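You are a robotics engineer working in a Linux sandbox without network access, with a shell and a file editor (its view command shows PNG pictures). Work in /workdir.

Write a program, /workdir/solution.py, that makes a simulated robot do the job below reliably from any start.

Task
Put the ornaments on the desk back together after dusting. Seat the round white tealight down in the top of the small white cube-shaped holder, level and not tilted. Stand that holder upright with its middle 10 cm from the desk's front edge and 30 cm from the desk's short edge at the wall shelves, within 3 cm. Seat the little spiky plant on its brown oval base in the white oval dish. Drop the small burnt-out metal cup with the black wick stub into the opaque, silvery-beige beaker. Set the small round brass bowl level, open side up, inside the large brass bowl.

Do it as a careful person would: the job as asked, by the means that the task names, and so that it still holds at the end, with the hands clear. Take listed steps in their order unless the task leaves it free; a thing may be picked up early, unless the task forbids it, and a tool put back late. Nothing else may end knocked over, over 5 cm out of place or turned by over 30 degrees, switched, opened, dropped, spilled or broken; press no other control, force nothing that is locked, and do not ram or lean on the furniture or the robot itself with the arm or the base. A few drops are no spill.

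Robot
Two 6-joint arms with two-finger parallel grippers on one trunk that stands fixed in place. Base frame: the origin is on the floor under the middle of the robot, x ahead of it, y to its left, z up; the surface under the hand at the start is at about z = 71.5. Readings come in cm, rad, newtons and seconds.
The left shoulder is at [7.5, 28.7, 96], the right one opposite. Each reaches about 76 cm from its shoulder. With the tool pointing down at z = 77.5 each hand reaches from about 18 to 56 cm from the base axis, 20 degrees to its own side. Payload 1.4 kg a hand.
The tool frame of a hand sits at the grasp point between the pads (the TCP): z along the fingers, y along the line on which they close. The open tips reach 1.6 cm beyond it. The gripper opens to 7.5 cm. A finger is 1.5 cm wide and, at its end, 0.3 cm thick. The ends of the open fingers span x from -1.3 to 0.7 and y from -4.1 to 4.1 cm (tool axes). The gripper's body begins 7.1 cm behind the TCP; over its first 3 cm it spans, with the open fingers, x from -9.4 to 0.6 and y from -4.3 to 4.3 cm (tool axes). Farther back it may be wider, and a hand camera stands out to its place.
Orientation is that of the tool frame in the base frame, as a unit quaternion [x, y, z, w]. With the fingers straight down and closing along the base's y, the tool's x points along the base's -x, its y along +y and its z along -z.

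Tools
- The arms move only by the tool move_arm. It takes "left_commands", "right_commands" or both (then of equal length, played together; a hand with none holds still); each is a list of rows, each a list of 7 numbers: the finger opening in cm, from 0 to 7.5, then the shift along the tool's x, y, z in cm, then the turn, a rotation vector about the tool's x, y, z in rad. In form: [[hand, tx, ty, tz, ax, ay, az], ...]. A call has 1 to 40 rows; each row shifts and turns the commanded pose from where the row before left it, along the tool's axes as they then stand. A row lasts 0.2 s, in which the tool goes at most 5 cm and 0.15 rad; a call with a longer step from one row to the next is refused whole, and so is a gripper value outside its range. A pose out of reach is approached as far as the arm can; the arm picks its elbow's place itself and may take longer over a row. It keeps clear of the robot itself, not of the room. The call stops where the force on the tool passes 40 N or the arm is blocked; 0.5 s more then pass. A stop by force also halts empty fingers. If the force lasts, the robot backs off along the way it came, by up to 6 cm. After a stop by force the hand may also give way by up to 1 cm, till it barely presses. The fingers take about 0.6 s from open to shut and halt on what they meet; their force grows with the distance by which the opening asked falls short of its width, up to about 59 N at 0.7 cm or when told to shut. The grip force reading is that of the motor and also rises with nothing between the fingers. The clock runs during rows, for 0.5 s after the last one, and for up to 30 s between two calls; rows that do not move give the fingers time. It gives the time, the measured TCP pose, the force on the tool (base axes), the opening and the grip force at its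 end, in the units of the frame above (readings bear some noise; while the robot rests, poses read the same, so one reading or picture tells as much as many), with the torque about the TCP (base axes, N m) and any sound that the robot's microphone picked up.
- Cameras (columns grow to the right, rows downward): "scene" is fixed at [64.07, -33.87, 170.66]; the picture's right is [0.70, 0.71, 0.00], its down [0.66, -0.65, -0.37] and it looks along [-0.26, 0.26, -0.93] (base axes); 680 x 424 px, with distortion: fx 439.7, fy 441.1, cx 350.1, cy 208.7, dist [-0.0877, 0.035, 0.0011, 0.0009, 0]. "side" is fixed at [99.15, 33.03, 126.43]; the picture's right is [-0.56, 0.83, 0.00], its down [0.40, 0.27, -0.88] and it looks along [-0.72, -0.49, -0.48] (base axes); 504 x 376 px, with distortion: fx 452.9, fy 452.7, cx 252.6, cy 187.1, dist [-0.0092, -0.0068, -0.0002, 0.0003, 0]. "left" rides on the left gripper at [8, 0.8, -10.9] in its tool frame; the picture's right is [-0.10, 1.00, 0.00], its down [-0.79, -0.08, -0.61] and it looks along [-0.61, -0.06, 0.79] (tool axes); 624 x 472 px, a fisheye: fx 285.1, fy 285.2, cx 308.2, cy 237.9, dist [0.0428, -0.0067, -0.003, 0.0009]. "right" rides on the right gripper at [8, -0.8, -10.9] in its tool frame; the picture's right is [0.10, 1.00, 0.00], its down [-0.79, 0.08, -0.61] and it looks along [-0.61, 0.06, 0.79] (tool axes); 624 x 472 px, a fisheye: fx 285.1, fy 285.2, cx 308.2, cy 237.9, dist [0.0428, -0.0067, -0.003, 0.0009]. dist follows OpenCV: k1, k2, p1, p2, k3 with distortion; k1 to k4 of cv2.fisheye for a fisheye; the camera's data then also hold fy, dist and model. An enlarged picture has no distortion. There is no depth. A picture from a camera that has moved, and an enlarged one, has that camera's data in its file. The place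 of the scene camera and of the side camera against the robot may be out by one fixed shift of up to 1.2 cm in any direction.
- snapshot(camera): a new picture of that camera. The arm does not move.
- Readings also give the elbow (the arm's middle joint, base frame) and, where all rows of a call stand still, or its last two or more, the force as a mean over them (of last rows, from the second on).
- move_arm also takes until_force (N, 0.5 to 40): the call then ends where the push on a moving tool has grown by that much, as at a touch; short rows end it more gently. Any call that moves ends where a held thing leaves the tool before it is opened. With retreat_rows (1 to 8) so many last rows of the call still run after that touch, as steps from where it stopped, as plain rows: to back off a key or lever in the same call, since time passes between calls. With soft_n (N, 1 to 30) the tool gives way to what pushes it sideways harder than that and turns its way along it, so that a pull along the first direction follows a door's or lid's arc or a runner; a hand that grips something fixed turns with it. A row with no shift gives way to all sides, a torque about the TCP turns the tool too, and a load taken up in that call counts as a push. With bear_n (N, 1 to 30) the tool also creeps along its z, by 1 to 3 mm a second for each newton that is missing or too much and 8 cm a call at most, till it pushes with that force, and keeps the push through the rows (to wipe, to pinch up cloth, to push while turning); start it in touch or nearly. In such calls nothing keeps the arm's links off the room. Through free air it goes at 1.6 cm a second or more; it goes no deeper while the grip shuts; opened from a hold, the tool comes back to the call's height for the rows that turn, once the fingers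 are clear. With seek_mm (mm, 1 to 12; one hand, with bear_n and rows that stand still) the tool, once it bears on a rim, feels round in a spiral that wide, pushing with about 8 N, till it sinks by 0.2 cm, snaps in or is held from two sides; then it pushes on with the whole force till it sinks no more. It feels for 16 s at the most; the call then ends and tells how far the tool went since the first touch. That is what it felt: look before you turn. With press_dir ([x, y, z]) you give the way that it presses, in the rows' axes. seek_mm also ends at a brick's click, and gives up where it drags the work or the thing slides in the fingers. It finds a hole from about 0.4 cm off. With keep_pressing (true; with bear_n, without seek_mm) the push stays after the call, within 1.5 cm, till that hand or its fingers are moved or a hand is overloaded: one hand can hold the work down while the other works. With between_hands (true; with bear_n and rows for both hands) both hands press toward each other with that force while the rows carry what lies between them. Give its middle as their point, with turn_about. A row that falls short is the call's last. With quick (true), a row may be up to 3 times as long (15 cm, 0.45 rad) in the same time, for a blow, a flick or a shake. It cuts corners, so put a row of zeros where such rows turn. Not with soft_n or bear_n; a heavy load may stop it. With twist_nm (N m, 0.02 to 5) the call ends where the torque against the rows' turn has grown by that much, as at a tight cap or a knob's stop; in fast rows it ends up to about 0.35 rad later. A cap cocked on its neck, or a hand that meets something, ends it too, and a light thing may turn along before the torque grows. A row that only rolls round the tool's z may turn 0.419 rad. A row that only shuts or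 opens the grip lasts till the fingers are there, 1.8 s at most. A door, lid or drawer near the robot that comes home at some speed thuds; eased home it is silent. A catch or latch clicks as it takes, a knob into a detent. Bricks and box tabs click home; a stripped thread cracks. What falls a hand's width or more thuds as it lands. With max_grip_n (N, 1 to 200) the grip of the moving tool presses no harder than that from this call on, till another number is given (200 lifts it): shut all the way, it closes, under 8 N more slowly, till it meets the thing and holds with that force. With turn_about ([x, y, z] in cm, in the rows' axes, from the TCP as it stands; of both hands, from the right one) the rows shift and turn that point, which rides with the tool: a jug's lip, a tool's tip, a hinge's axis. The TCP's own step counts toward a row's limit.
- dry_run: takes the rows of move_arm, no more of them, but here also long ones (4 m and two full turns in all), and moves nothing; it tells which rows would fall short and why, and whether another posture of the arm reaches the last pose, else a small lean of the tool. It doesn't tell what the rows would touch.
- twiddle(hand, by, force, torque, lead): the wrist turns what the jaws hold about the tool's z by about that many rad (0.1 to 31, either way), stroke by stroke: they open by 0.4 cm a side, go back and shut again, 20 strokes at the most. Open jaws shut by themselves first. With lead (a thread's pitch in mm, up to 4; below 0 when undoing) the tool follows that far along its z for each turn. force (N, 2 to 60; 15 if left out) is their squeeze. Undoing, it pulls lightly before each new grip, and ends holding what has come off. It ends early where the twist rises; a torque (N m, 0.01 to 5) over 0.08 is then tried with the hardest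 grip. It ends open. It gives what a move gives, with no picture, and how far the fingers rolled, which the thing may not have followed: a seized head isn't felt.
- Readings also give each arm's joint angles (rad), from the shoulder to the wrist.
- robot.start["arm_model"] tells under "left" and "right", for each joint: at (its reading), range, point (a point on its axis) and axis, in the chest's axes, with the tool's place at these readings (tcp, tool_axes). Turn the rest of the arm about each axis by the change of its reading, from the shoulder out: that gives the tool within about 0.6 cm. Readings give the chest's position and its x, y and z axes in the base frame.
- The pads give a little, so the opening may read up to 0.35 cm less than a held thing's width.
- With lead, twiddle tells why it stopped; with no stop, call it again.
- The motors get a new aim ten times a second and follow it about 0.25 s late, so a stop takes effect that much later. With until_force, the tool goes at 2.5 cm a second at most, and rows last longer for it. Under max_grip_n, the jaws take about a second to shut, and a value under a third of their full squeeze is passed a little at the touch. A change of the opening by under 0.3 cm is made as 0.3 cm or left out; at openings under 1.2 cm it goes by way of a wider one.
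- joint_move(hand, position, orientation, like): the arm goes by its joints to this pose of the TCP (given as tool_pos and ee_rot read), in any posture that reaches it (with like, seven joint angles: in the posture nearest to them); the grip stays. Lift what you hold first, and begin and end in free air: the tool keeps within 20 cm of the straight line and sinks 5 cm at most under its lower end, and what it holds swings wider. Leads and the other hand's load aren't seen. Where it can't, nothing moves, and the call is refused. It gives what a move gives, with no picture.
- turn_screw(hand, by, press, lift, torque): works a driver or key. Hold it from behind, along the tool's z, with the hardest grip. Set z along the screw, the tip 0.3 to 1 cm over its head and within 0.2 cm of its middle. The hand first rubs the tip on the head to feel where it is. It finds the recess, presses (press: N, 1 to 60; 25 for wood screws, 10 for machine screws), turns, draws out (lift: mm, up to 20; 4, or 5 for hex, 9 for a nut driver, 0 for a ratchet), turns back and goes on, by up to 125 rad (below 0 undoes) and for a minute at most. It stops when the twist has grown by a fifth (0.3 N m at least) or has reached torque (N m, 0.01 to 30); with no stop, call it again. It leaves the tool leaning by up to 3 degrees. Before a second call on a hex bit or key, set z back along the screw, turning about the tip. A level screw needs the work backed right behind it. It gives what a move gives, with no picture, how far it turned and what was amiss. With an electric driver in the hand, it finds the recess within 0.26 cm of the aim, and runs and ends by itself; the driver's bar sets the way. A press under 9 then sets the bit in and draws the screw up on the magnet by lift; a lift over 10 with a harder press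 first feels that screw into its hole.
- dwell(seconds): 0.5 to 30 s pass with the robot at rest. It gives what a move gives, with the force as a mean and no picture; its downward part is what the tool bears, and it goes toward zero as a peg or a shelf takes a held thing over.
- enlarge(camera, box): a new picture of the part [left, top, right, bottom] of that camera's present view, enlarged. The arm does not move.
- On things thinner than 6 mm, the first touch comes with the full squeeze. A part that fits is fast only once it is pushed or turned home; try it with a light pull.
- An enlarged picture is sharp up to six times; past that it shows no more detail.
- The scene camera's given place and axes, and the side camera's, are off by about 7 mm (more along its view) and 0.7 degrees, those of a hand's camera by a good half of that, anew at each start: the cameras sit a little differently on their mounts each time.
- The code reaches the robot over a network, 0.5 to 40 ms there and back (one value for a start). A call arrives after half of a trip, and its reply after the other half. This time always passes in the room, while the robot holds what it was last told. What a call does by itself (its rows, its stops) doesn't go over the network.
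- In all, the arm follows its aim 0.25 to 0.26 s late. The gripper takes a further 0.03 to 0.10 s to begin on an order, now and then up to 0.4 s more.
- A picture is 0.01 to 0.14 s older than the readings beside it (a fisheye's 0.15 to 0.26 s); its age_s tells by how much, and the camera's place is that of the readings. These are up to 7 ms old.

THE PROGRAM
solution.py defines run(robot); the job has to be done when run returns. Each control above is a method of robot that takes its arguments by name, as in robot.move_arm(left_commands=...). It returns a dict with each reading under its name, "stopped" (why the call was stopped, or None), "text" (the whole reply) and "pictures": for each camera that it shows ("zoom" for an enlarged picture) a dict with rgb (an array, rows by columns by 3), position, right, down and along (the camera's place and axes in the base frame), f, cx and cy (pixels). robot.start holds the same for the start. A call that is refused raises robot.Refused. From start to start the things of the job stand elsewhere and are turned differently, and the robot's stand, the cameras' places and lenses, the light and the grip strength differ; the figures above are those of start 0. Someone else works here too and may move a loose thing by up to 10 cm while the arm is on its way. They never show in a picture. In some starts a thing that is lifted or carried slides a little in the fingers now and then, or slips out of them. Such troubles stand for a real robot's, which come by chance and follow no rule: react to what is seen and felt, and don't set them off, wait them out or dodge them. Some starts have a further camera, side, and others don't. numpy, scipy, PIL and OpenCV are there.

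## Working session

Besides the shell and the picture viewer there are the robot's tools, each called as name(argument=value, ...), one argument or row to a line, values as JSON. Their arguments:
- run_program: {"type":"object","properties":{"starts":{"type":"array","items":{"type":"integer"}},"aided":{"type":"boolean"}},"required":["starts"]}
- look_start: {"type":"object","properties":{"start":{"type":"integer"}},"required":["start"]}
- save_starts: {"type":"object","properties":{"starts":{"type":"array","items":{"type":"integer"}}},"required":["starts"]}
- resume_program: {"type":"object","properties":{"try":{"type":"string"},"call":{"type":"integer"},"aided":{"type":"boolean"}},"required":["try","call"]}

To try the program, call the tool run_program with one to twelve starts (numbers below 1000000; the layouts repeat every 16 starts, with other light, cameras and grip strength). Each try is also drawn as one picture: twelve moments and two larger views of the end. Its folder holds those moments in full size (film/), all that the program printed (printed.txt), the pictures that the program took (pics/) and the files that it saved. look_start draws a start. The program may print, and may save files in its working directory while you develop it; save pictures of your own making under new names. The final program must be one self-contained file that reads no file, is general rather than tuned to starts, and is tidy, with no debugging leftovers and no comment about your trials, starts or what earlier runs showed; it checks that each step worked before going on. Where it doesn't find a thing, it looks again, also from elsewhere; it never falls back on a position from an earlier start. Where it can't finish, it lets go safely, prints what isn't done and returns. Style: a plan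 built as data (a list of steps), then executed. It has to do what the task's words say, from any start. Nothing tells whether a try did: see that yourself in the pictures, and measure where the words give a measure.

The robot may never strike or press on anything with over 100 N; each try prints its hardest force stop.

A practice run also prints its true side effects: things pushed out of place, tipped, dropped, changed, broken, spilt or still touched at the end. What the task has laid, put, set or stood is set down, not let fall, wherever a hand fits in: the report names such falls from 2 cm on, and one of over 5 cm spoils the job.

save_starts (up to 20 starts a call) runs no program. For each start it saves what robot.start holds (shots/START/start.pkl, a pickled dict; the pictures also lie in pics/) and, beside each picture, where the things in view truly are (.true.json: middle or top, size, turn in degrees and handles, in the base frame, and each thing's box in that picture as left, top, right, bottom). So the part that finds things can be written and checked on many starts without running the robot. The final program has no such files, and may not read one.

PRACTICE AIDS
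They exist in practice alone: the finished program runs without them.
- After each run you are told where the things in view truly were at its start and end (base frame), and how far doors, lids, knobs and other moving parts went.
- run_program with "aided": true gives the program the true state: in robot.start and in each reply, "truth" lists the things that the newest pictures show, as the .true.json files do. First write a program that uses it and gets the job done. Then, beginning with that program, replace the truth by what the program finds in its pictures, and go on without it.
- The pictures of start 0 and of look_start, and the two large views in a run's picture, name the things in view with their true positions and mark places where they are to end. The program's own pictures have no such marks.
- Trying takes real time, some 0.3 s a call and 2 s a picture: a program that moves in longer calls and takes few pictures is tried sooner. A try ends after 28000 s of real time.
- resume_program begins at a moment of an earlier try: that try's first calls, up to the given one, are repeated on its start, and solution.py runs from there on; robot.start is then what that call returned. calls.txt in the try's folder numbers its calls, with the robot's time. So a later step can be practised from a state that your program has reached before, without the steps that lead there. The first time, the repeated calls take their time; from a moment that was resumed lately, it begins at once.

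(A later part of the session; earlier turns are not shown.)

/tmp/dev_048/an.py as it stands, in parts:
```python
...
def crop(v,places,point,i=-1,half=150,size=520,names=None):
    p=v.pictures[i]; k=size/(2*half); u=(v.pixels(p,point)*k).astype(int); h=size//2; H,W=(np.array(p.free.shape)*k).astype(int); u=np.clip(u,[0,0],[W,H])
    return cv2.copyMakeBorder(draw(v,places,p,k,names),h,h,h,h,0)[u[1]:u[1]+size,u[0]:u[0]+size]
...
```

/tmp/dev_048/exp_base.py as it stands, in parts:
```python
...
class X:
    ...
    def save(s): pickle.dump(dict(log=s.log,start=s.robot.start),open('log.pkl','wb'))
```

View /workdir/pics/slips049.png

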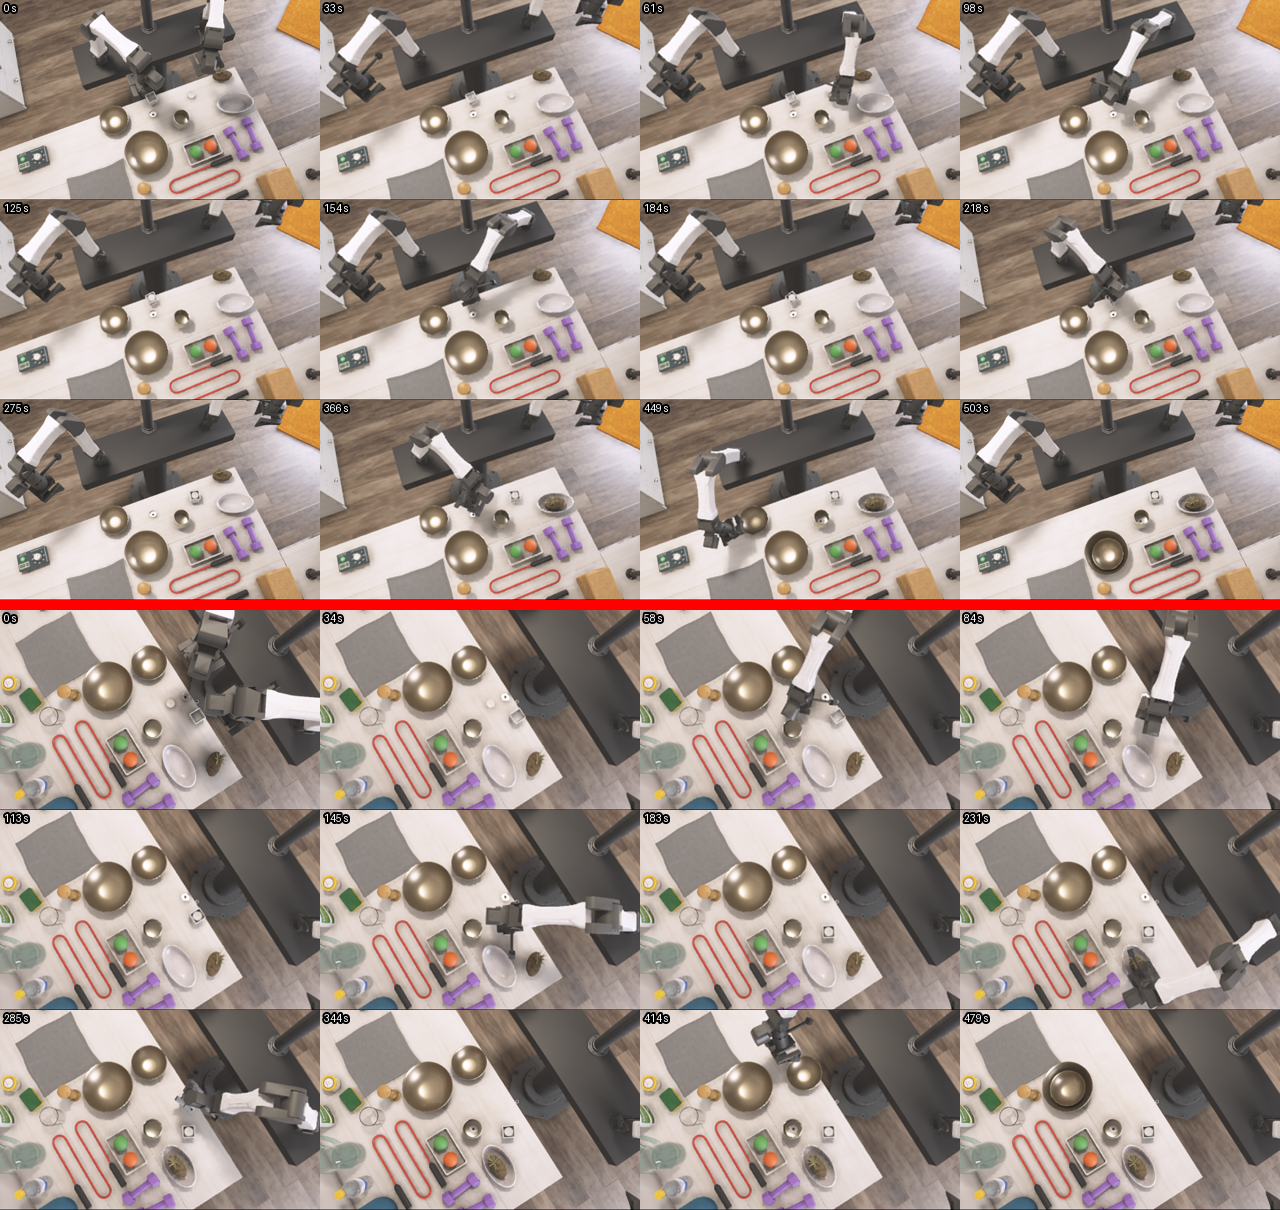

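run_program(
  starts=[48211,90517,133702,271828,314159,402653,555008,612345,700010,808081,912347,987654],
)

```text
start 48211: the program ran to its end; ended at 372 s after 237 calls; force stops 0; side effects: none; picture: runs/050_start48211/film.png
truly, at the start (base frame, cm): tealight middle [32.1, 4.7, 72.3], turned -150.0 degrees; tealight holder top [37.1, -4.9, 75.3], turned -97.0 degrees; tealight holder middle [37.1, -4.9, 74.5], turned -97.0 degrees; desk top [71.5, -35.0, 71.5], turned -90.0 degrees; air plant middle [36.8, 20.9, 77.2], turned 154.0 degrees; white dish top [50.0, 20.0, 72.1], turned -90.0 degrees; spent tealight middle [31.1, -11.4, 72.3], turned -161.0 degrees; candle glass middle [49.9, -3.0, 76.2], turned -80.0 degrees; small metal bowl middle [35.2, -23.5, 74.2], turned -84.0 degrees; metal bowl top [58.0, -24.0, 71.9], turned -90.0 degrees; oval dish middle [50.0, 20.0, 74.3], turned -90.0 degrees; large metal bowl middle [58.0, -24.0, 75.2], turned -90.0 degrees; massage ball middle [66.0, 7.0, 75.2], turned -90.0 degrees
truly, at the end (base frame, cm): tealight middle [39.3, 9.5, 76.1], turned -180.0 degrees; tealight holder top [39.3, 9.5, 75.3], turned -119.0 degrees; tealight holder middle [39.3, 9.5, 74.5], turned -119.0 degrees; desk top [71.5, -35.0, 71.5], turned -90.0 degrees; air plant middle [49.9, 19.6, 77.8], turned 89.0 degrees; spent tealight middle [49.9, -3.1, 73.1], turned -80.0 degrees; candle glass middle [49.9, -3.0, 76.2], turned -80.0 degrees; small metal bowl middle [58.5, -24.0, 74.6], turned -31.0 degrees; metal bowl top [58.0, -24.0, 71.9], turned -90.0 degrees; timer dial middle [40.4, -76.6, 75.9], turned to 0.0 degrees (shut 0.0, open 270.0); stretch timer middle [40.0, -80.0, 73.3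], turned -90.0 degrees; start key middle [38.7, -84.5, 75.1], slid to -0.0 (shut 0.0, open 0.2)
truly, parts that move: timer dial turns from 0 (shut) to 270 (open) degrees: 0 at the start, 0 to 0 on the way, 0 at the end; start key slides from 0 (shut) to 2 (open) mm: -0 at the start, -0 to -0 on the way, -0 at the end
All done.

start 90517: the program ran to its end; ended at 370 s after 219 calls; force stops 0; side effects: none; picture: runs/050_start90517/film.png
truly, at the start (base frame, cm): tealight middle [46.3, 10.5, 72.3], turned 78.0 degrees; tealight holder top [33.5, -1.5, 75.3], turned -16.0 degrees; tealight holder middle [33.5, -1.5, 74.5], turned -16.0 degrees; air plant middle [32.0, 30.0, 77.2], turned 105.0 degrees; white dish top [44.4, 25.0, 72.1], turned -80.0 degrees; spent tealight middle [31.8, -9.5, 72.3], turned -116.0 degrees; candle glass middle [44.6, -2.1, 76.2], turned -37.0 degrees; small metal bowl middle [33.5, -30.5, 74.2], turned 89.0 degrees; metal bowl top [53.0, -24.0, 71.9], turned -90.0 degrees; oval dish middle [44.4, 25.0, 74.3], turned -80.0 degrees; large metal bowl middle [53.0, -24.0, 75.2], turned -90.0 degrees; massage ball middle [61.0, 7.0, 75.2], turned -90.0 degrees; massage ball middle [61.0, -1.0, 75.2], turned -90.0 degrees; ball tray middle [61.0, 3.0, 73.0], turned -90.0 degrees; dumbbell middle [64.0, 20.0, 74.1], turned 5.0 degrees; dumbbell middle [63.0, 30.0, 74.1], turned -6.0 degrees
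truly, at the end (base frame, cm): tealight middle [34.0, 10.1, 76.1], turned 78.0 degrees; tealight holder top [34.1, 10.2, 75.3], turned -29.0 degrees; tealight holder middle [34.1, 10.2, 74.5], turned -29.0 degrees; desk top [66.5, -35.0, 71.5], turned -90.0 degrees; air plant middle [44.3, 25.2, 77.8], turned 96.0 degrees; spent tealight middle [44.6, -2.2, 73.1], turned -138.0 degrees; candle glass middle [44.6, -2.1, 76.2], turned -37.0 degrees; small metal bowl middle [53.5, -23.7, 74.6], turned 61.0 degrees; metal bowl top [53.0, -24.0, 71.9], turned -90.0 degrees; timer dial middle [35.4, -76.6, 75.9], turned to 0.0 degrees (shut 0.0, open 270.0); stretch timer middle [35.0, -80.0, 73.3], turned -90.0 degrees; start key middle [33.7, -84.5, 75.1], slid to -0.0 (shut 0.0, open 0.2)
truly, parts that move: timer dial turns from 0 (shut) to 270 (open) degrees: 0 at the start, 0 to 0 on the way, 0 at the end; start key slides from 0 (shut) to 2 (open) mm: -0 at the start, -0 to -0 on the way, -0 at the end
All done.

start 133702: the program ran to its end; ended at 390 s after 257 calls; force stops 0; side effects: none; picture: runs/050_start133702/film.png
truly, at the start (base frame, cm): tealight middle [42.6, 4.3, 72.3], turned -41.0 degrees; tealight holder top [28.7, -1.8, 75.3], turned 63.0 degrees; tealight holder middle [28.7, -1.8, 74.5], turned 63.0 degrees; desk top [66.5, -35.0, 71.5], turned -90.0 degrees; air plant middle [29.3, 23.0, 77.2], turned -104.0 degrees; white dish top [43.9, 27.8, 72.1], turned 87.0 degrees; spent tealight middle [34.3, -8.9, 72.3], turned 109.0 degrees; candle glass middle [43.0, -7.1, 76.2], turned -170.0 degrees; small metal bowl middle [30.2, -30.1, 74.2], turned 86.0 degrees; metal bowl top [53.0, -24.0, 71.9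], turned -90.0 degrees; oval dish middle [43.9, 27.8, 74.3], turned 87.0 degrees; large metal bowl middle [53.0, -24.0, 75.2], turned -90.0 degrees; massage ball middle [61.0, 7.0, 75.2], turned -90.0 degrees; massage ball middle [61.0, -1.0, 75.2], turned -90.0 degrees; ball tray middle [61.0, 3.0, 73.0], turned -90.0 degrees; dumbbell middle [64.0, 20.0, 74.1], turned 5.0 degrees
truly, at the end (base frame, cm): tealight middle [34.1, 9.8, 76.1], turned -173.0 degrees; tealight holder top [34.0, 10.0, 75.3], turned 61.0 degrees; tealight holder middle [34.0, 10.0, 74.5], turned 61.0 degrees; desk top [66.5, -35.0, 71.5], turned -90.0 degrees; air plant middle [44.0, 27.4, 77.8], turned -93.0 degrees; white dish top [43.9, 27.8, 72.1], turned 87.0 degrees; spent tealight middle [43.0, -7.4, 73.1], turned 111.0 degrees; candle glass middle [43.0, -7.1, 76.2], turned -170.0 degrees; small metal bowl middle [53.7, -23.9, 74.6], turned 41.0 degrees; metal bowl top [53.0, -24.0, 71.9], turned -90.0 degrees; timer dial middle [35.4, -76.6, 75.9], turned to 0.0 degrees (shut 0.0, open 270.0); stretch timer middle [35.0, -80.0, 73.3], turned -90.0 degrees; oval dish middle [43.9, 27.8, 74.3], turned 87.0 degrees; start key middle [33.7, -84.5, 75.1], slid to -0.0 (shut 0.0, open 0.2)
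truly, parts that move: timer dial turns from 0 (shut) to 270 (open) degrees: 0 at the start, 0 to 0 on the way, 0 at the end; start key slides from 0 (shut) to 2 (open) mm: -0 at the start, -0 to -0 on the way, -0 at the end
All done.

start 271828: the program ran to its end; ended at 377 s after 242 calls; force stops 0; side effects: none; picture: runs/050_start271828/film.png
truly, at the start (base frame, cm): tealight middle [53.2, 9.7, 72.3], turned 179.0 degrees; tealight holder top [40.4, 4.1, 75.3], turned -3.0 degrees; tealight holder middle [40.4, 4.1, 74.5], turned -3.0 degrees; desk top [71.5, -30.0, 71.5], turned -90.0 degrees; air plant middle [35.2, 28.4, 77.2], turned -17.0 degrees; white dish top [49.6, 29.4, 72.1], turned -98.0 degrees; spent tealight middle [37.9, -3.2, 72.3], turned -2.0 degrees; candle glass middle [50.5, -1.0, 76.2], turned -87.0 degrees; small metal bowl middle [35.6, -18.6, 74.2], turned -175.0 degrees; metal bowl top [57.8, -18.1, 71.9], turned 178.0 degrees; oval dish middle [49.6, 29.4, 74.3], turned -98.0 degrees; large metal bowl middle [57.8, -18.1, 75.2], turned 178.0 degrees; massage ball middle [66.0, 12.0, 75.2], turned -90.0 degrees; dumbbell middle [69.0, 25.0, 74.1], turned 5.0 degrees
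truly, at the end (base frame, cm): tealight middle [39.1, 14.8, 76.1], turned 154.0 degrees; tealight holder top [38.9, 14.9, 75.3], turned 0.0 degrees; tealight holder middle [38.9, 14.9, 74.5], turned 0.0 degrees; desk top [71.5, -30.0, 71.5], turned -90.0 degrees; air plant middle [49.7, 29.8, 77.8], turned 81.0 degrees; spent tealight middle [50.4, -1.1, 73.1], turned 28.0 degrees; candle glass middle [50.5, -1.0, 76.2], turned -87.0 degrees; small metal bowl middle [57.3, -18.4, 74.6], turned 149.0 degrees; metal bowl top [57.7, -18.2, 71.9], turned 180.0 degrees; timer dial middle [40.5, -71.5, 75.9], turned to 0.0 degrees (shut 0.0, open 270.0); stretch timer middle [40.0, -75.0, 73.3], turned -90.0 degrees; start key middle [38.7, -79.5, 75.1], slid to -0.0 (shut 0.0, open 0.2)
truly, parts that move: timer dial turns from 0 (shut) to 270 (open) degrees: 0 at the start, 0 to 0 on the way, 0 at the end; start key slides from 0 (shut) to 2 (open) mm: -0 at the start, -0 to -0 on the way, -0 at the end
All done.

start 314159: the program ran to its end; ended at 382 s after 254 calls; force stops 0; side effects: none; picture: runs/050_start314159/film.png
truly, at the start (base frame, cm): tealight middle [43.0, 12.4, 72.3], turned -98.0 degrees; tealight holder top [41.8, 1.8, 75.3], turned 22.0 degrees; tealight holder middle [41.8, 1.8, 74.5], turned 22.0 degrees; desk top [76.5, -35.0, 71.5], turned -90.0 degrees; air plant middle [38.9, 28.7, 77.2], turned 53.0 degrees; white dish top [55.9, 14.2, 72.1], turned 93.0 degrees; spent tealight middle [45.4, -7.4, 72.3], turned 14.0 degrees; candle glass middle [54.7, -4.7, 76.2], turned 109.0 degrees; small metal bowl middle [41.8, -22.0, 74.2], turned -75.0 degrees; metal bowl top [63.0, -24.0, 71.9], turned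 -90.0 degrees; oval dish middle [55.9, 14.2, 74.3], turned 93.0 degrees; large metal bowl middle [63.0, -24.0, 75.2], turned -90.0 degrees
truly, at the end (base frame, cm): tealight middle [44.1, 9.9, 76.1], turned -50.0 degrees; tealight holder top [44.2, 9.7, 75.3], turned 90.0 degrees; tealight holder middle [44.2, 9.7, 74.5], turned 90.0 degrees; desk top [76.5, -35.0, 71.5], turned -90.0 degrees; air plant middle [56.0, 14.2, 77.8], turned -80.0 degrees; white dish top [55.9, 14.2, 72.1], turned 93.0 degrees; spent tealight middle [54.5, -4.8, 73.1], turned 22.0 degrees; candle glass middle [54.7, -4.7, 76.2], turned 109.0 degrees; small metal bowl middle [63.6, -24.0, 74.6], turned -32.0 degrees; metal bowl top [63.0, -24.0, 71.9], turned -90.0 degrees; timer dial middle [45.4, -76.6, 75.9], turned to 0.0 degrees (shut 0.0, open 270.0)
truly, parts that move: timer dial turns from 0 (shut) to 270 (open) degrees: 0 at the start, 0 to 0 on the way, 0 at the end
All done.

start 402653: the program ran to its end; ended at 452 s after 300 calls; force stops 0; side effects: none; picture: runs/050_start402653/film.png
truly, at the start (base frame, cm): tealight middle [43.8, -4.3, 72.3], turned 103.0 degrees; tealight holder top [37.3, 6.5, 75.3], turned 90.0 degrees; tealight holder middle [37.3, 6.5, 74.5], turned 90.0 degrees; desk top [76.5, -35.0, 71.5], turned -90.0 degrees; air plant middle [42.0, 27.2, 77.2], turned -141.0 degrees; white dish top [55.0, 20.0, 72.1], turned -90.0 degrees; spent tealight middle [36.6, -3.3, 72.3], turned -5.0 degrees; candle glass middle [56.1, 1.0, 76.2], turned -76.0 degrees; small metal bowl middle [42.5, -24.0, 74.2], turned -90.0 degrees; metal bowl top [63.0, -24.0, 71.9], turned -90.0 degrees; oval dish middle [55.0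, 20.0, 74.3], turned -90.0 degrees; large metal bowl middle [63.0, -24.0, 75.2], turned -90.0 degrees
truly, at the end (base frame, cm): tealight middle [44.5, 9.7, 76.1], turned 70.0 degrees; tealight holder top [44.4, 9.7, 75.3], turned 61.0 degrees; tealight holder middle [44.4, 9.7, 74.5], turned 61.0 degrees; desk top [76.5, -35.0, 71.5], turned -90.0 degrees; air plant middle [55.7, 19.5, 77.8], turned -78.0 degrees; spent tealight middle [56.0, 1.3, 73.1], turned 19.0 degrees; candle glass middle [56.1, 1.0, 76.2], turned -76.0 degrees; small metal bowl middle [63.5, -24.0, 74.6], turned -44.0 degrees; metal bowl top [63.0, -24.0, 71.9], turned -90.0 degrees; timer dial middle [45.4, -76.6, 75.9], turned to 0.0 degrees (shut 0.0, open 270.0)
truly, parts that move: timer dial turns from 0 (shut) to 270 (open) degrees: 0 at the start, 0 to 0 on the way, 0 at the end
Setback: the plant hangs on end and has to be stood up on the desk
All done.

start 555008: the program ran to its end; ended at 375 s after 240 calls; force stops 0; side effects: none; picture: runs/050_start555008/film.png
truly, at the start (base frame, cm): tealight middle [51.4, 0.8, 72.3], turned 65.0 degrees; tealight holder top [33.1, -0.3, 75.3], turned -137.0 degrees; tealight holder middle [33.1, -0.3, 74.5], turned -137.0 degrees; air plant middle [33.7, 16.9, 77.2], turned -164.0 degrees; white dish top [50.0, 15.0, 72.1], turned -90.0 degrees; spent tealight middle [34.6, -14.8, 72.3], turned 110.0 degrees; candle glass middle [48.0, -10.8, 76.2], turned 127.0 degrees; small metal bowl middle [35.4, -41.9, 74.2], turned -177.0 degrees; metal bowl top [58.0, -29.0, 71.9], turned -90.0 degrees; large metal bowl middle [58.0, -29.0, 75.2], turned -90.0 degrees; oval dish middle [50.0, 15.0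, 74.3], turned -90.0 degrees
truly, at the end (base frame, cm): tealight middle [39.2, 4.5, 76.1], turned 93.0 degrees; tealight holder top [39.3, 4.5, 75.3], turned -150.0 degrees; tealight holder middle [39.3, 4.5, 74.5], turned -150.0 degrees; desk top [71.5, -40.0, 71.5], turned -90.0 degrees; air plant middle [50.1, 15.0, 77.8], turned -90.0 degrees; spent tealight middle [48.0, -10.7, 73.1], turned 148.0 degrees; candle glass middle [48.0, -10.8, 76.2], turned 127.0 degrees; small metal bowl middle [58.6, -28.6, 74.6], turned 150.0 degrees; metal bowl top [58.0, -29.0, 71.9], turned -90.0 degrees; timer dial middle [40.4, -81.6, 75.9], turned to 0.0 degrees (shut 0.0, open 270.0)
truly, parts that move: timer dial turns from 0 (shut) to 270 (open) degrees: 0 at the start, 0 to 0 on the way, 0 at the end
All done.

start 612345: the program ran to its end; ended at 376 s after 248 calls; force stops 0; side effects: none; picture: runs/050_start612345/film.png
truly, at the start (base frame, cm): tealight middle [36.0, 4.9, 72.3], turned 128.0 degrees; tealight holder top [34.5, -6.8, 75.3], turned 98.0 degrees; tealight holder middle [34.5, -6.8, 74.5], turned 98.0 degrees; desk top [71.5, -40.0, 71.5], turned -90.0 degrees; air plant middle [36.0, 14.5, 77.2], turned 36.0 degrees; white dish top [51.3, 21.8, 72.1], turned -90.0 degrees; spent tealight middle [31.0, -15.6, 72.3], turned -149.0 degrees; candle glass middle [52.7, -7.9, 76.2], turned 129.0 degrees; small metal bowl middle [36.2, -30.2, 74.2], turned -161.0 degrees; metal bowl top [58.0, -29.0, 71.9], turned -90.0 degrees; large metal bowl middle [58.0, -29.0, 75.2], turned -90.0 degrees; oval dish middle [51.3, 21.8, 74.3], turned -90.0 degrees; massage ball middle [66.0, -6.0, 75.2], turned -90.0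 degrees
truly, at the end (base frame, cm): tealight middle [39.0, 5.2, 76.1], turned -126.0 degrees; tealight holder top [39.0, 5.0, 75.3], turned 134.0 degrees; tealight holder middle [39.0, 5.0, 74.5], turned 134.0 degrees; desk top [71.5, -40.0, 71.5], turned -90.0 degrees; air plant middle [51.6, 21.5, 77.8], turned -90.0 degrees; spent tealight middle [52.4, -7.5, 73.1], turned -90.0 degrees; candle glass middle [52.7, -7.9, 76.2], turned 129.0 degrees; small metal bowl middle [58.7, -29.3, 74.6], turned -116.0 degrees; metal bowl top [58.0, -29.0, 71.9], turned -90.0 degrees; timer dial middle [40.4, -81.6, 75.9], turned to 0.0 degrees (shut 0.0, open 270.0)
truly, parts that move: timer dial turns from 0 (shut) to 270 (open) degrees: 0 at the start, 0 to 0 on the way, 0 at the end
All done.

start 700010: the program ran to its end; ended at 446 s after 271 calls; force stops 0; side effects: none; picture: runs/050_start700010/film.png
truly, at the start (base frame, cm): tealight middle [36.7, 9.3, 72.3], turned 54.0 degrees; tealight holder top [31.5, -11.9, 75.3], turned -174.0 degrees; tealight holder middle [31.5, -11.9, 74.5], turned -174.0 degrees; desk top [71.5, -35.0, 71.5], turned -90.0 degrees; air plant middle [32.9, 29.2, 77.2], turned -110.0 degrees; white dish top [50.1, 28.4, 72.1], turned -107.0 degrees; spent tealight middle [39.2, -14.0, 72.3], turned -150.0 degrees; candle glass middle [48.3, -1.7, 76.2], turned 94.0 degrees; small metal bowl middle [36.0, -34.4, 74.2], turned 86.0 degrees; metal bowl top [58.0, -24.0, 71.9], turned -90.0 degrees; oval dish middle [50.1, 28.4, 74.3], turned -107.0 degrees; large metal bowl middle [58.0, -24.0, 75.2], turned -90.0 degrees
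truly, at the end (base frame, cm): tealight middle [39.4, 9.4, 76.1], turned 34.0 degrees; tealight holder top [39.3, 9.3, 75.3], turned 166.0 degrees; tealight holder middle [39.3, 9.3, 74.5], turned 166.0 degrees; desk top [71.5, -35.0, 71.5], turned -90.0 degrees; air plant middle [50.4, 28.4, 77.8], turned 79.0 degrees; white dish top [50.1, 28.4, 72.1], turned -107.0 degrees; spent tealight middle [48.1, -1.6, 73.1], turned -89.0 degrees; candle glass middle [48.3, -1.7, 76.2], turned 94.0 degrees; small metal bowl middle [58.4, -23.9, 74.6], turned 48.0 degrees; metal bowl top [58.0, -24.0, 71.9], turned -91.0 degrees; timer dial middle [40.4, -76.6, 75.9], turned to 0.0 degrees (shut 0.0, open 270.0); stretch timer middle [40.0, -80.0, 73.3], turned -90.0 degrees
truly, parts that move: timer dial turns from 0 (shut) to 270 (open) degrees: 0 at the start, 0 to 0 on the way, 0 at the end; start key slides from 0 (shut) to 2 (open) mm: -0 at the start, -0 to -0 on the way, -0 at the end
Setback: the plant hangs on end and has to be stood up on the desk
All done.

start 808081: the program ran to its end; ended at 385 s after 229 calls; force stops 0; side effects: none; picture: runs/050_start808081/film.png
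truly, at the start (base frame, cm): tealight middle [59.3, -3.3, 72.3], turned -123.0 degrees; tealight holder top [37.7, -1.6, 75.3], turned 68.0 degrees; tealight holder middle [37.7, -1.6, 74.5], turned 68.0 degrees; air plant middle [39.0, 22.5, 77.2], turned -160.0 degrees; white dish top [54.8, 21.9, 72.1], turned 71.0 degrees; spent tealight middle [42.6, -11.4, 72.3], turned 75.0 degrees; candle glass middle [55.7, -12.1, 76.2], turned 172.0 degrees; small metal bowl middle [39.7, -27.5, 74.2], turned -180.0 degrees; metal bowl top [63.0, -29.0, 71.9], turned -90.0 degrees; oval dish middle [54.8, 21.9, 74.3], turned 71.0 degrees; large metal bowl middle [63.0, -29.0, 75.2], turned -90.0 degrees
truly, at the end (base frame, cm): tealight middle [44.5, 5.0, 76.1], turned -92.0 degrees; tealight holder top [44.3, 4.9, 75.3], turned 61.0 degrees; tealight holder middle [44.3, 4.9, 74.5], turned 61.0 degrees; desk top [76.5, -40.0, 71.5], turned -90.0 degrees; air plant middle [55.2, 21.9, 77.8], turned 73.0 degrees; spent tealight middle [55.6, -12.4, 73.1], turned 105.0 degrees; candle glass middle [55.6, -12.3, 76.2], turned 174.0 degrees; small metal bowl middle [63.7, -29.0, 74.6], turned -119.0 degrees; metal bowl top [63.0, -29.0, 71.9], turned -90.0 degrees
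All done.

start 912347: the program ran to its end; ended at 366 s after 235 calls; force stops 0; side effects: none; picture: runs/050_start912347/film.png
truly, at the start (base frame, cm): tealight middle [37.7, 6.6, 72.3], turned 36.0 degrees; tealight holder top [39.4, -0.9, 75.3], turned 63.0 degrees; tealight holder middle [39.4, -0.9, 74.5], turned 63.0 degrees; desk top [76.5, -35.0, 71.5], turned -90.0 degrees; air plant middle [38.1, 30.1, 77.2], turned -115.0 degrees; white dish top [55.0, 20.0, 72.1], turned -90.0 degrees; spent tealight middle [36.1, -9.3, 72.3], turned 79.0 degrees; candle glass middle [50.1, -4.0, 76.2], turned 91.0 degrees; small metal bowl middle [42.5, -24.0, 74.2], turned -90.0 degrees; metal bowl top [63.0, -24.0, 71.9], turned -90.0 degrees; oval dish middle [55.0, 20.0, 74.3], turned -90.0 degrees; large metal bowl middle [63.0, -24.0, 75.2], turned -90.0 degrees
truly, at the end (base frame, cm): tealight middle [44.5, 9.7, 76.1], turned 32.0 degrees; tealight holder top [44.4, 9.6, 75.3], turned 76.0 degrees; tealight holder middle [44.4, 9.6, 74.5], turned 76.0 degrees; desk top [76.5, -35.0, 71.5], turned -90.0 degrees; air plant middle [54.8, 19.7, 77.8], turned -91.0 degrees; spent tealight middle [50.1, -4.2, 73.1], turned 71.0 degrees; candle glass middle [50.1, -4.0, 76.2], turned 91.0 degrees; small metal bowl middle [63.8, -24.4, 74.6], turned -87.0 degrees; metal bowl top [63.0, -24.0, 71.9], turned -90.0 degrees; timer dial middle [45.4, -76.6, 75.9], turned to 0.0 degrees (shut 0.0, open 270.0)
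truly, parts that move: timer dial turns from 0 (shut) to 270 (open) degrees: 0 at the start, 0 to 0 on the way, 0 at the end
All done.

start 987654: the program ran to its end; ended at 368 s after 232 calls; force stops 0; side effects: none; picture: runs/050_start987654/film.png
truly, at the start (base frame, cm): tealight middle [42.6, 4.3, 72.3], turned -41.0 degrees; tealight holder top [28.7, -1.8, 75.3], turned 63.0 degrees; tealight holder middle [28.7, -1.8, 74.5], turned 63.0 degrees; desk top [66.5, -35.0, 71.5], turned -90.0 degrees; air plant middle [29.3, 23.0, 77.2], turned -104.0 degrees; white dish top [43.9, 27.8, 72.1], turned 87.0 degrees; spent tealight middle [34.3, -8.9, 72.3], turned 109.0 degrees; candle glass middle [43.0, -7.1, 76.2], turned -170.0 degrees; small metal bowl middle [30.2, -30.1, 74.2], turned 86.0 degrees; metal bowl top [53.0, -24.0, 71.9], turned -90.0 degrees; large metal bowl middle [53.0, -24.0, 75.2], turned -90.0 degrees; oval dish middle [43.9, 27.8, 74.3], turned 87.0 degrees; massage ball middle [61.0, -1.0, 75.2], turned -90.0 degrees; massage ball middle [61.0, 7.0, 75.2], turned -90.0 degrees
truly, at the end (base frame, cm): tealight middle [34.3, 10.0, 76.1], turned 96.0 degrees; tealight holder top [34.2, 10.0, 75.3], turned -30.0 degrees; tealight holder middle [34.2, 10.0, 74.5], turned -30.0 degrees; desk top [66.5, -35.0, 71.5], turned -90.0 degrees; air plant middle [43.9, 27.4, 77.8], turned -92.0 degrees; spent tealight middle [43.1, -7.1, 73.1], turned 84.0 degrees; candle glass middle [43.0, -7.1, 76.2], turned -170.0 degrees; small metal bowl middle [53.5, -23.9, 74.6], turned 36.0 degrees; metal bowl top [53.0, -24.0, 71.9], turned -90.0 degrees; timer dial middle [35.4, -76.6, 75.9], turned to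 0.0 degrees (shut 0.0, open 270.0); stretch timer middle [35.0, -80.0, 73.3], turned -90.0 degrees; oval dish middle [43.9, 27.8, 74.3], turned 87.0 degrees; start key middle [33.7, -84.5, 75.1], slid to -0.0 (shut 0.0, open 0.2)
truly, parts that move: timer dial turns from 0 (shut) to 270 (open) degrees: 0 at the start, 0 to 0 on the way, 0 at the end; start key slides from 0 (shut) to 2 (open) mm: -0 at the start, -0 to -0 on the way, -0 at the end
All done.
```

```bash
cd /workdir; python - <<'E'
from PIL import Image, ImageDraw
import glob
ds=sorted(glob.glob('runs/050_start*'))
W=Image.new('RGB',(3*480,4*300))
for i,d in enumerate(ds):
    f=sorted(glob.glob(d+'/film/*'))[-1]
    im=Image.open(f).convert('RGB').crop((100,130,532,400)).resize((480,300),Image.LANCZOS)
    ImageDraw.Draw(im).text((4,4),d.split('start')[-1],fill=(255,255,0))
    W.paste(im,((i%3)*480,(i//3)*300))
W.save('pics/ends050.png')
a=Image.open('runs/050_start402653/film.png').crop((0,0,1280,600)); b=Image.open('runs/050_start700010/film.png').crop((0,0,1280,600))
W=Image.new('RGB',(1280,1210),(255,0,0)); W.paste(a,(0,0)); W.paste(b,(0,610)); W.save('pics/slips050.png')
E
grep -n "hangs on end" -B25 -A25 solution.py; md5sum solution.py runs/048_start2000/solution.py runs/049_start2012/solution.py runs/050_start48211/solution.py; cat runs/048_*/printed.txt | sort | uniq -c
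```

```text
1562-        return found
1563-
1564-    def making_room(self, step):
1565-        """The move that makes a step possible: of a thing that is in the way, or else of its own thing."""
1566-        for other in PLAN:
1567-            if other.thing in self.places and other.thing not in (step.thing, step.target, *self.map.contents):
1568-                if self.choose_grip(step, without(self.places, self.map.with_riders(other.thing))):
1569-                    return aside(other, self.places, self.places[other.thing][:3, 3])
1570-        return aside(step, self.places, BOTH_REACH)
1571-
1572-    # ---- moving by sight
1573-
1574-    def hover(self, arm, tool, least):
1575-        """The lowest pose above a tool pose at which hand and load are well clear; an empty hand stays high."""
1576-        tools = shifted(np.tile(tool, (16, 1, 1)), np.outer(least + np.arange(16.0), UP))
1577-        clear = clearance(carry(tools, arm.points()), without(self.places, arm.load)) > (2.3 if arm.load else 4.0)
1578-        if not arm.load:
1579-            clear &= (tools[:, 2, 3] > ABOVE_ALL) | (arm.margin(shifted(tools, UP)) < 0.03)
1580-        return tools[clear.argmax() if clear.any() else 0]
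1581-
1582-    def look(self, arm, step, focus, enlarged=False):
1583-        if arm.load and not holds(arm, step):
1584-            raise Trouble(f"the {step.thing} has left the hand")
1585-        _, moved = self.map.look(arm, focus, enlarged)
1586-        if arm.load and step.target != "desk" and on_end(step.thing, self.places[step.thing]):
1587:            raise Trouble(f"the {step.thing} hangs on end and has to be stood up on the desk")
1588-        return moved
1589-
1590-    def watch(self, *arguments):
1591-        for name in self.look(*arguments):
1592-            raise Missed(f"the {name} was moved")
1593-
1594-    def close_in(self, arm, step, focus, goal, level, height, stride=STRIDE):
1595-        """Move to goal(), which follows what is seen, until the hand is seen to be there or felt to rest."""
1596-        enlarged = min(level, height) < 0.25 and focus != "desk" and SHAPES[focus].radius < 4
1597-        most_force, touches = 13, 0
1598-        for slack in (1, 1, 1.25, 1.5, 1.75, 2):
1599-            if arm.move(goal(), slack * level, slack * height, stride, most_force):
1600-                most_force = min(most_force + 6, 25)      # the joints' friction counts in it
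1601-            touches += arm.ease()
1602-            self.watch(arm, step, focus, enlarged)
1603-            if arm.is_at(goal(), slack * level, slack * height):
1604-                return
1605-            if touches == 2:
1606-                height = 1.0 if arm.load and not step.narrow else 0.3
1607-                break
1608-        if not arm.is_at(goal(), 2 * level, 2 * height, 6 * DEG):
1609-            if touches and not arm.load:
1610-                raise Trouble(f"the hand meets something on its way to the {focus}")
1611-            raise Missed(f"the hand stays {length(arm.error(goal())[0]):.1f} cm from its aim")
1612-
131b60912e4cdff7af5453011c533483  solution.py
131b60912e4cdff7af5453011c533483  runs/048_start2000/solution.py
131b60912e4cdff7af5453011c533483  runs/049_start2012/solution.py
131b60912e4cdff7af5453011c533483  runs/050_start48211/solution.py
     12 All done.
      1 Setback: the right arm did not get there: stopped in row 9 (right hand): the held thing left the tool; the commanded pose is now the measured one
```

View /workdir/pics/ends050.png

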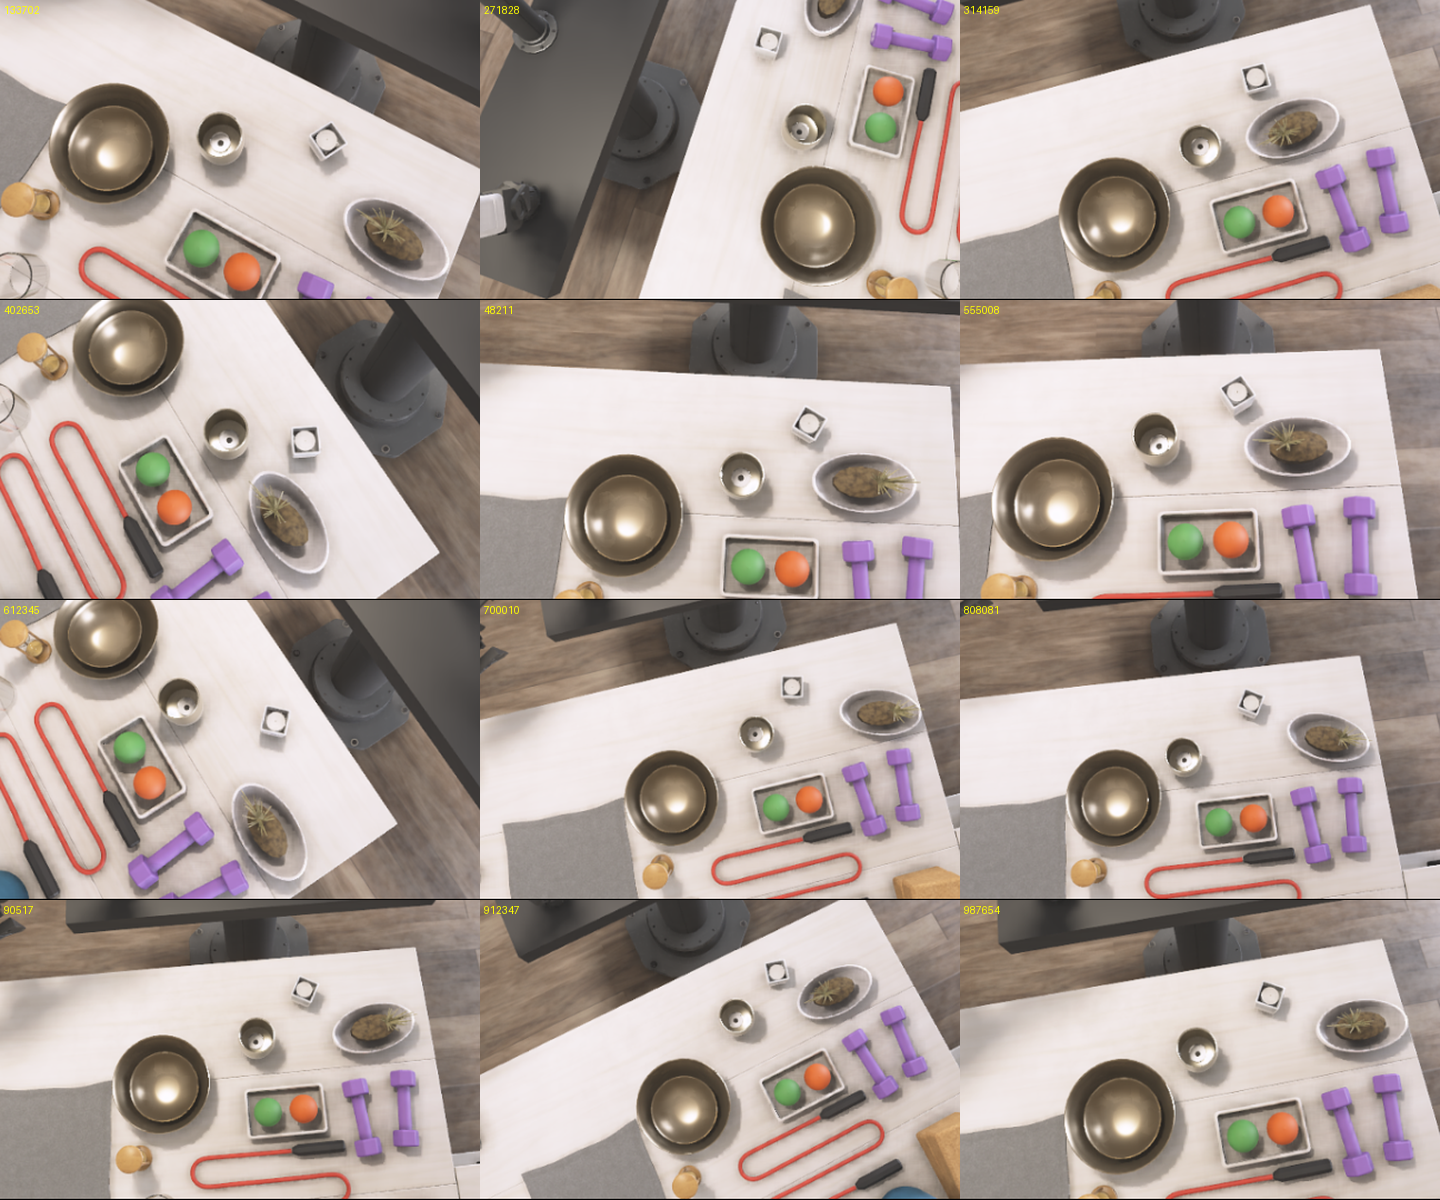

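View /workdir/pics/slips050.png

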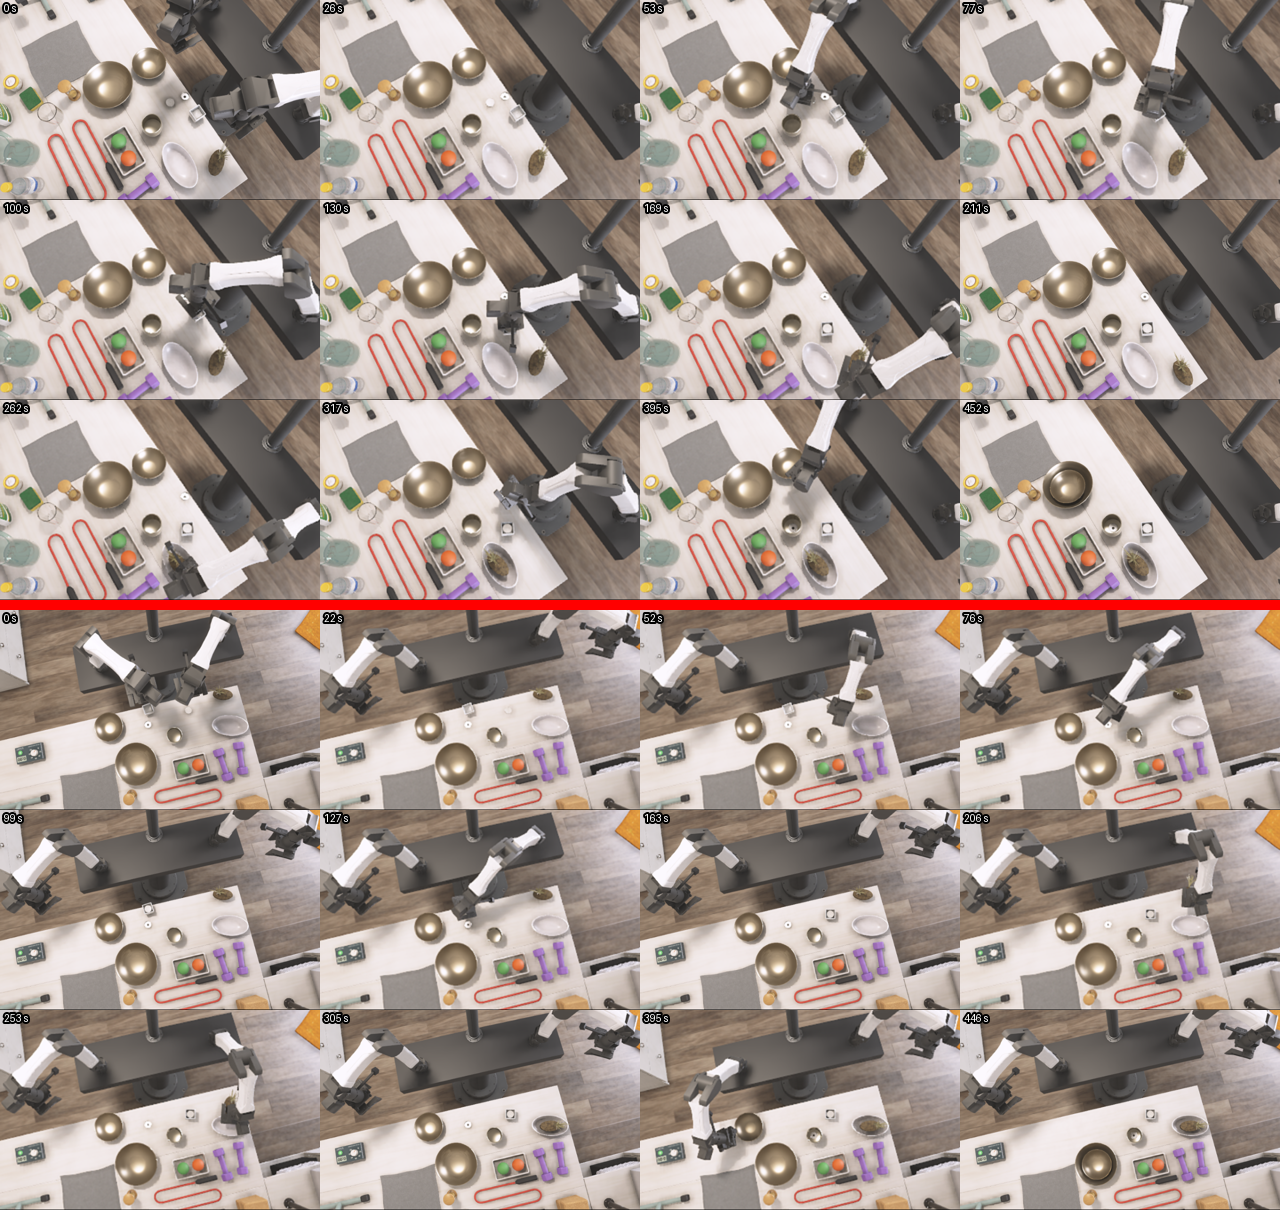

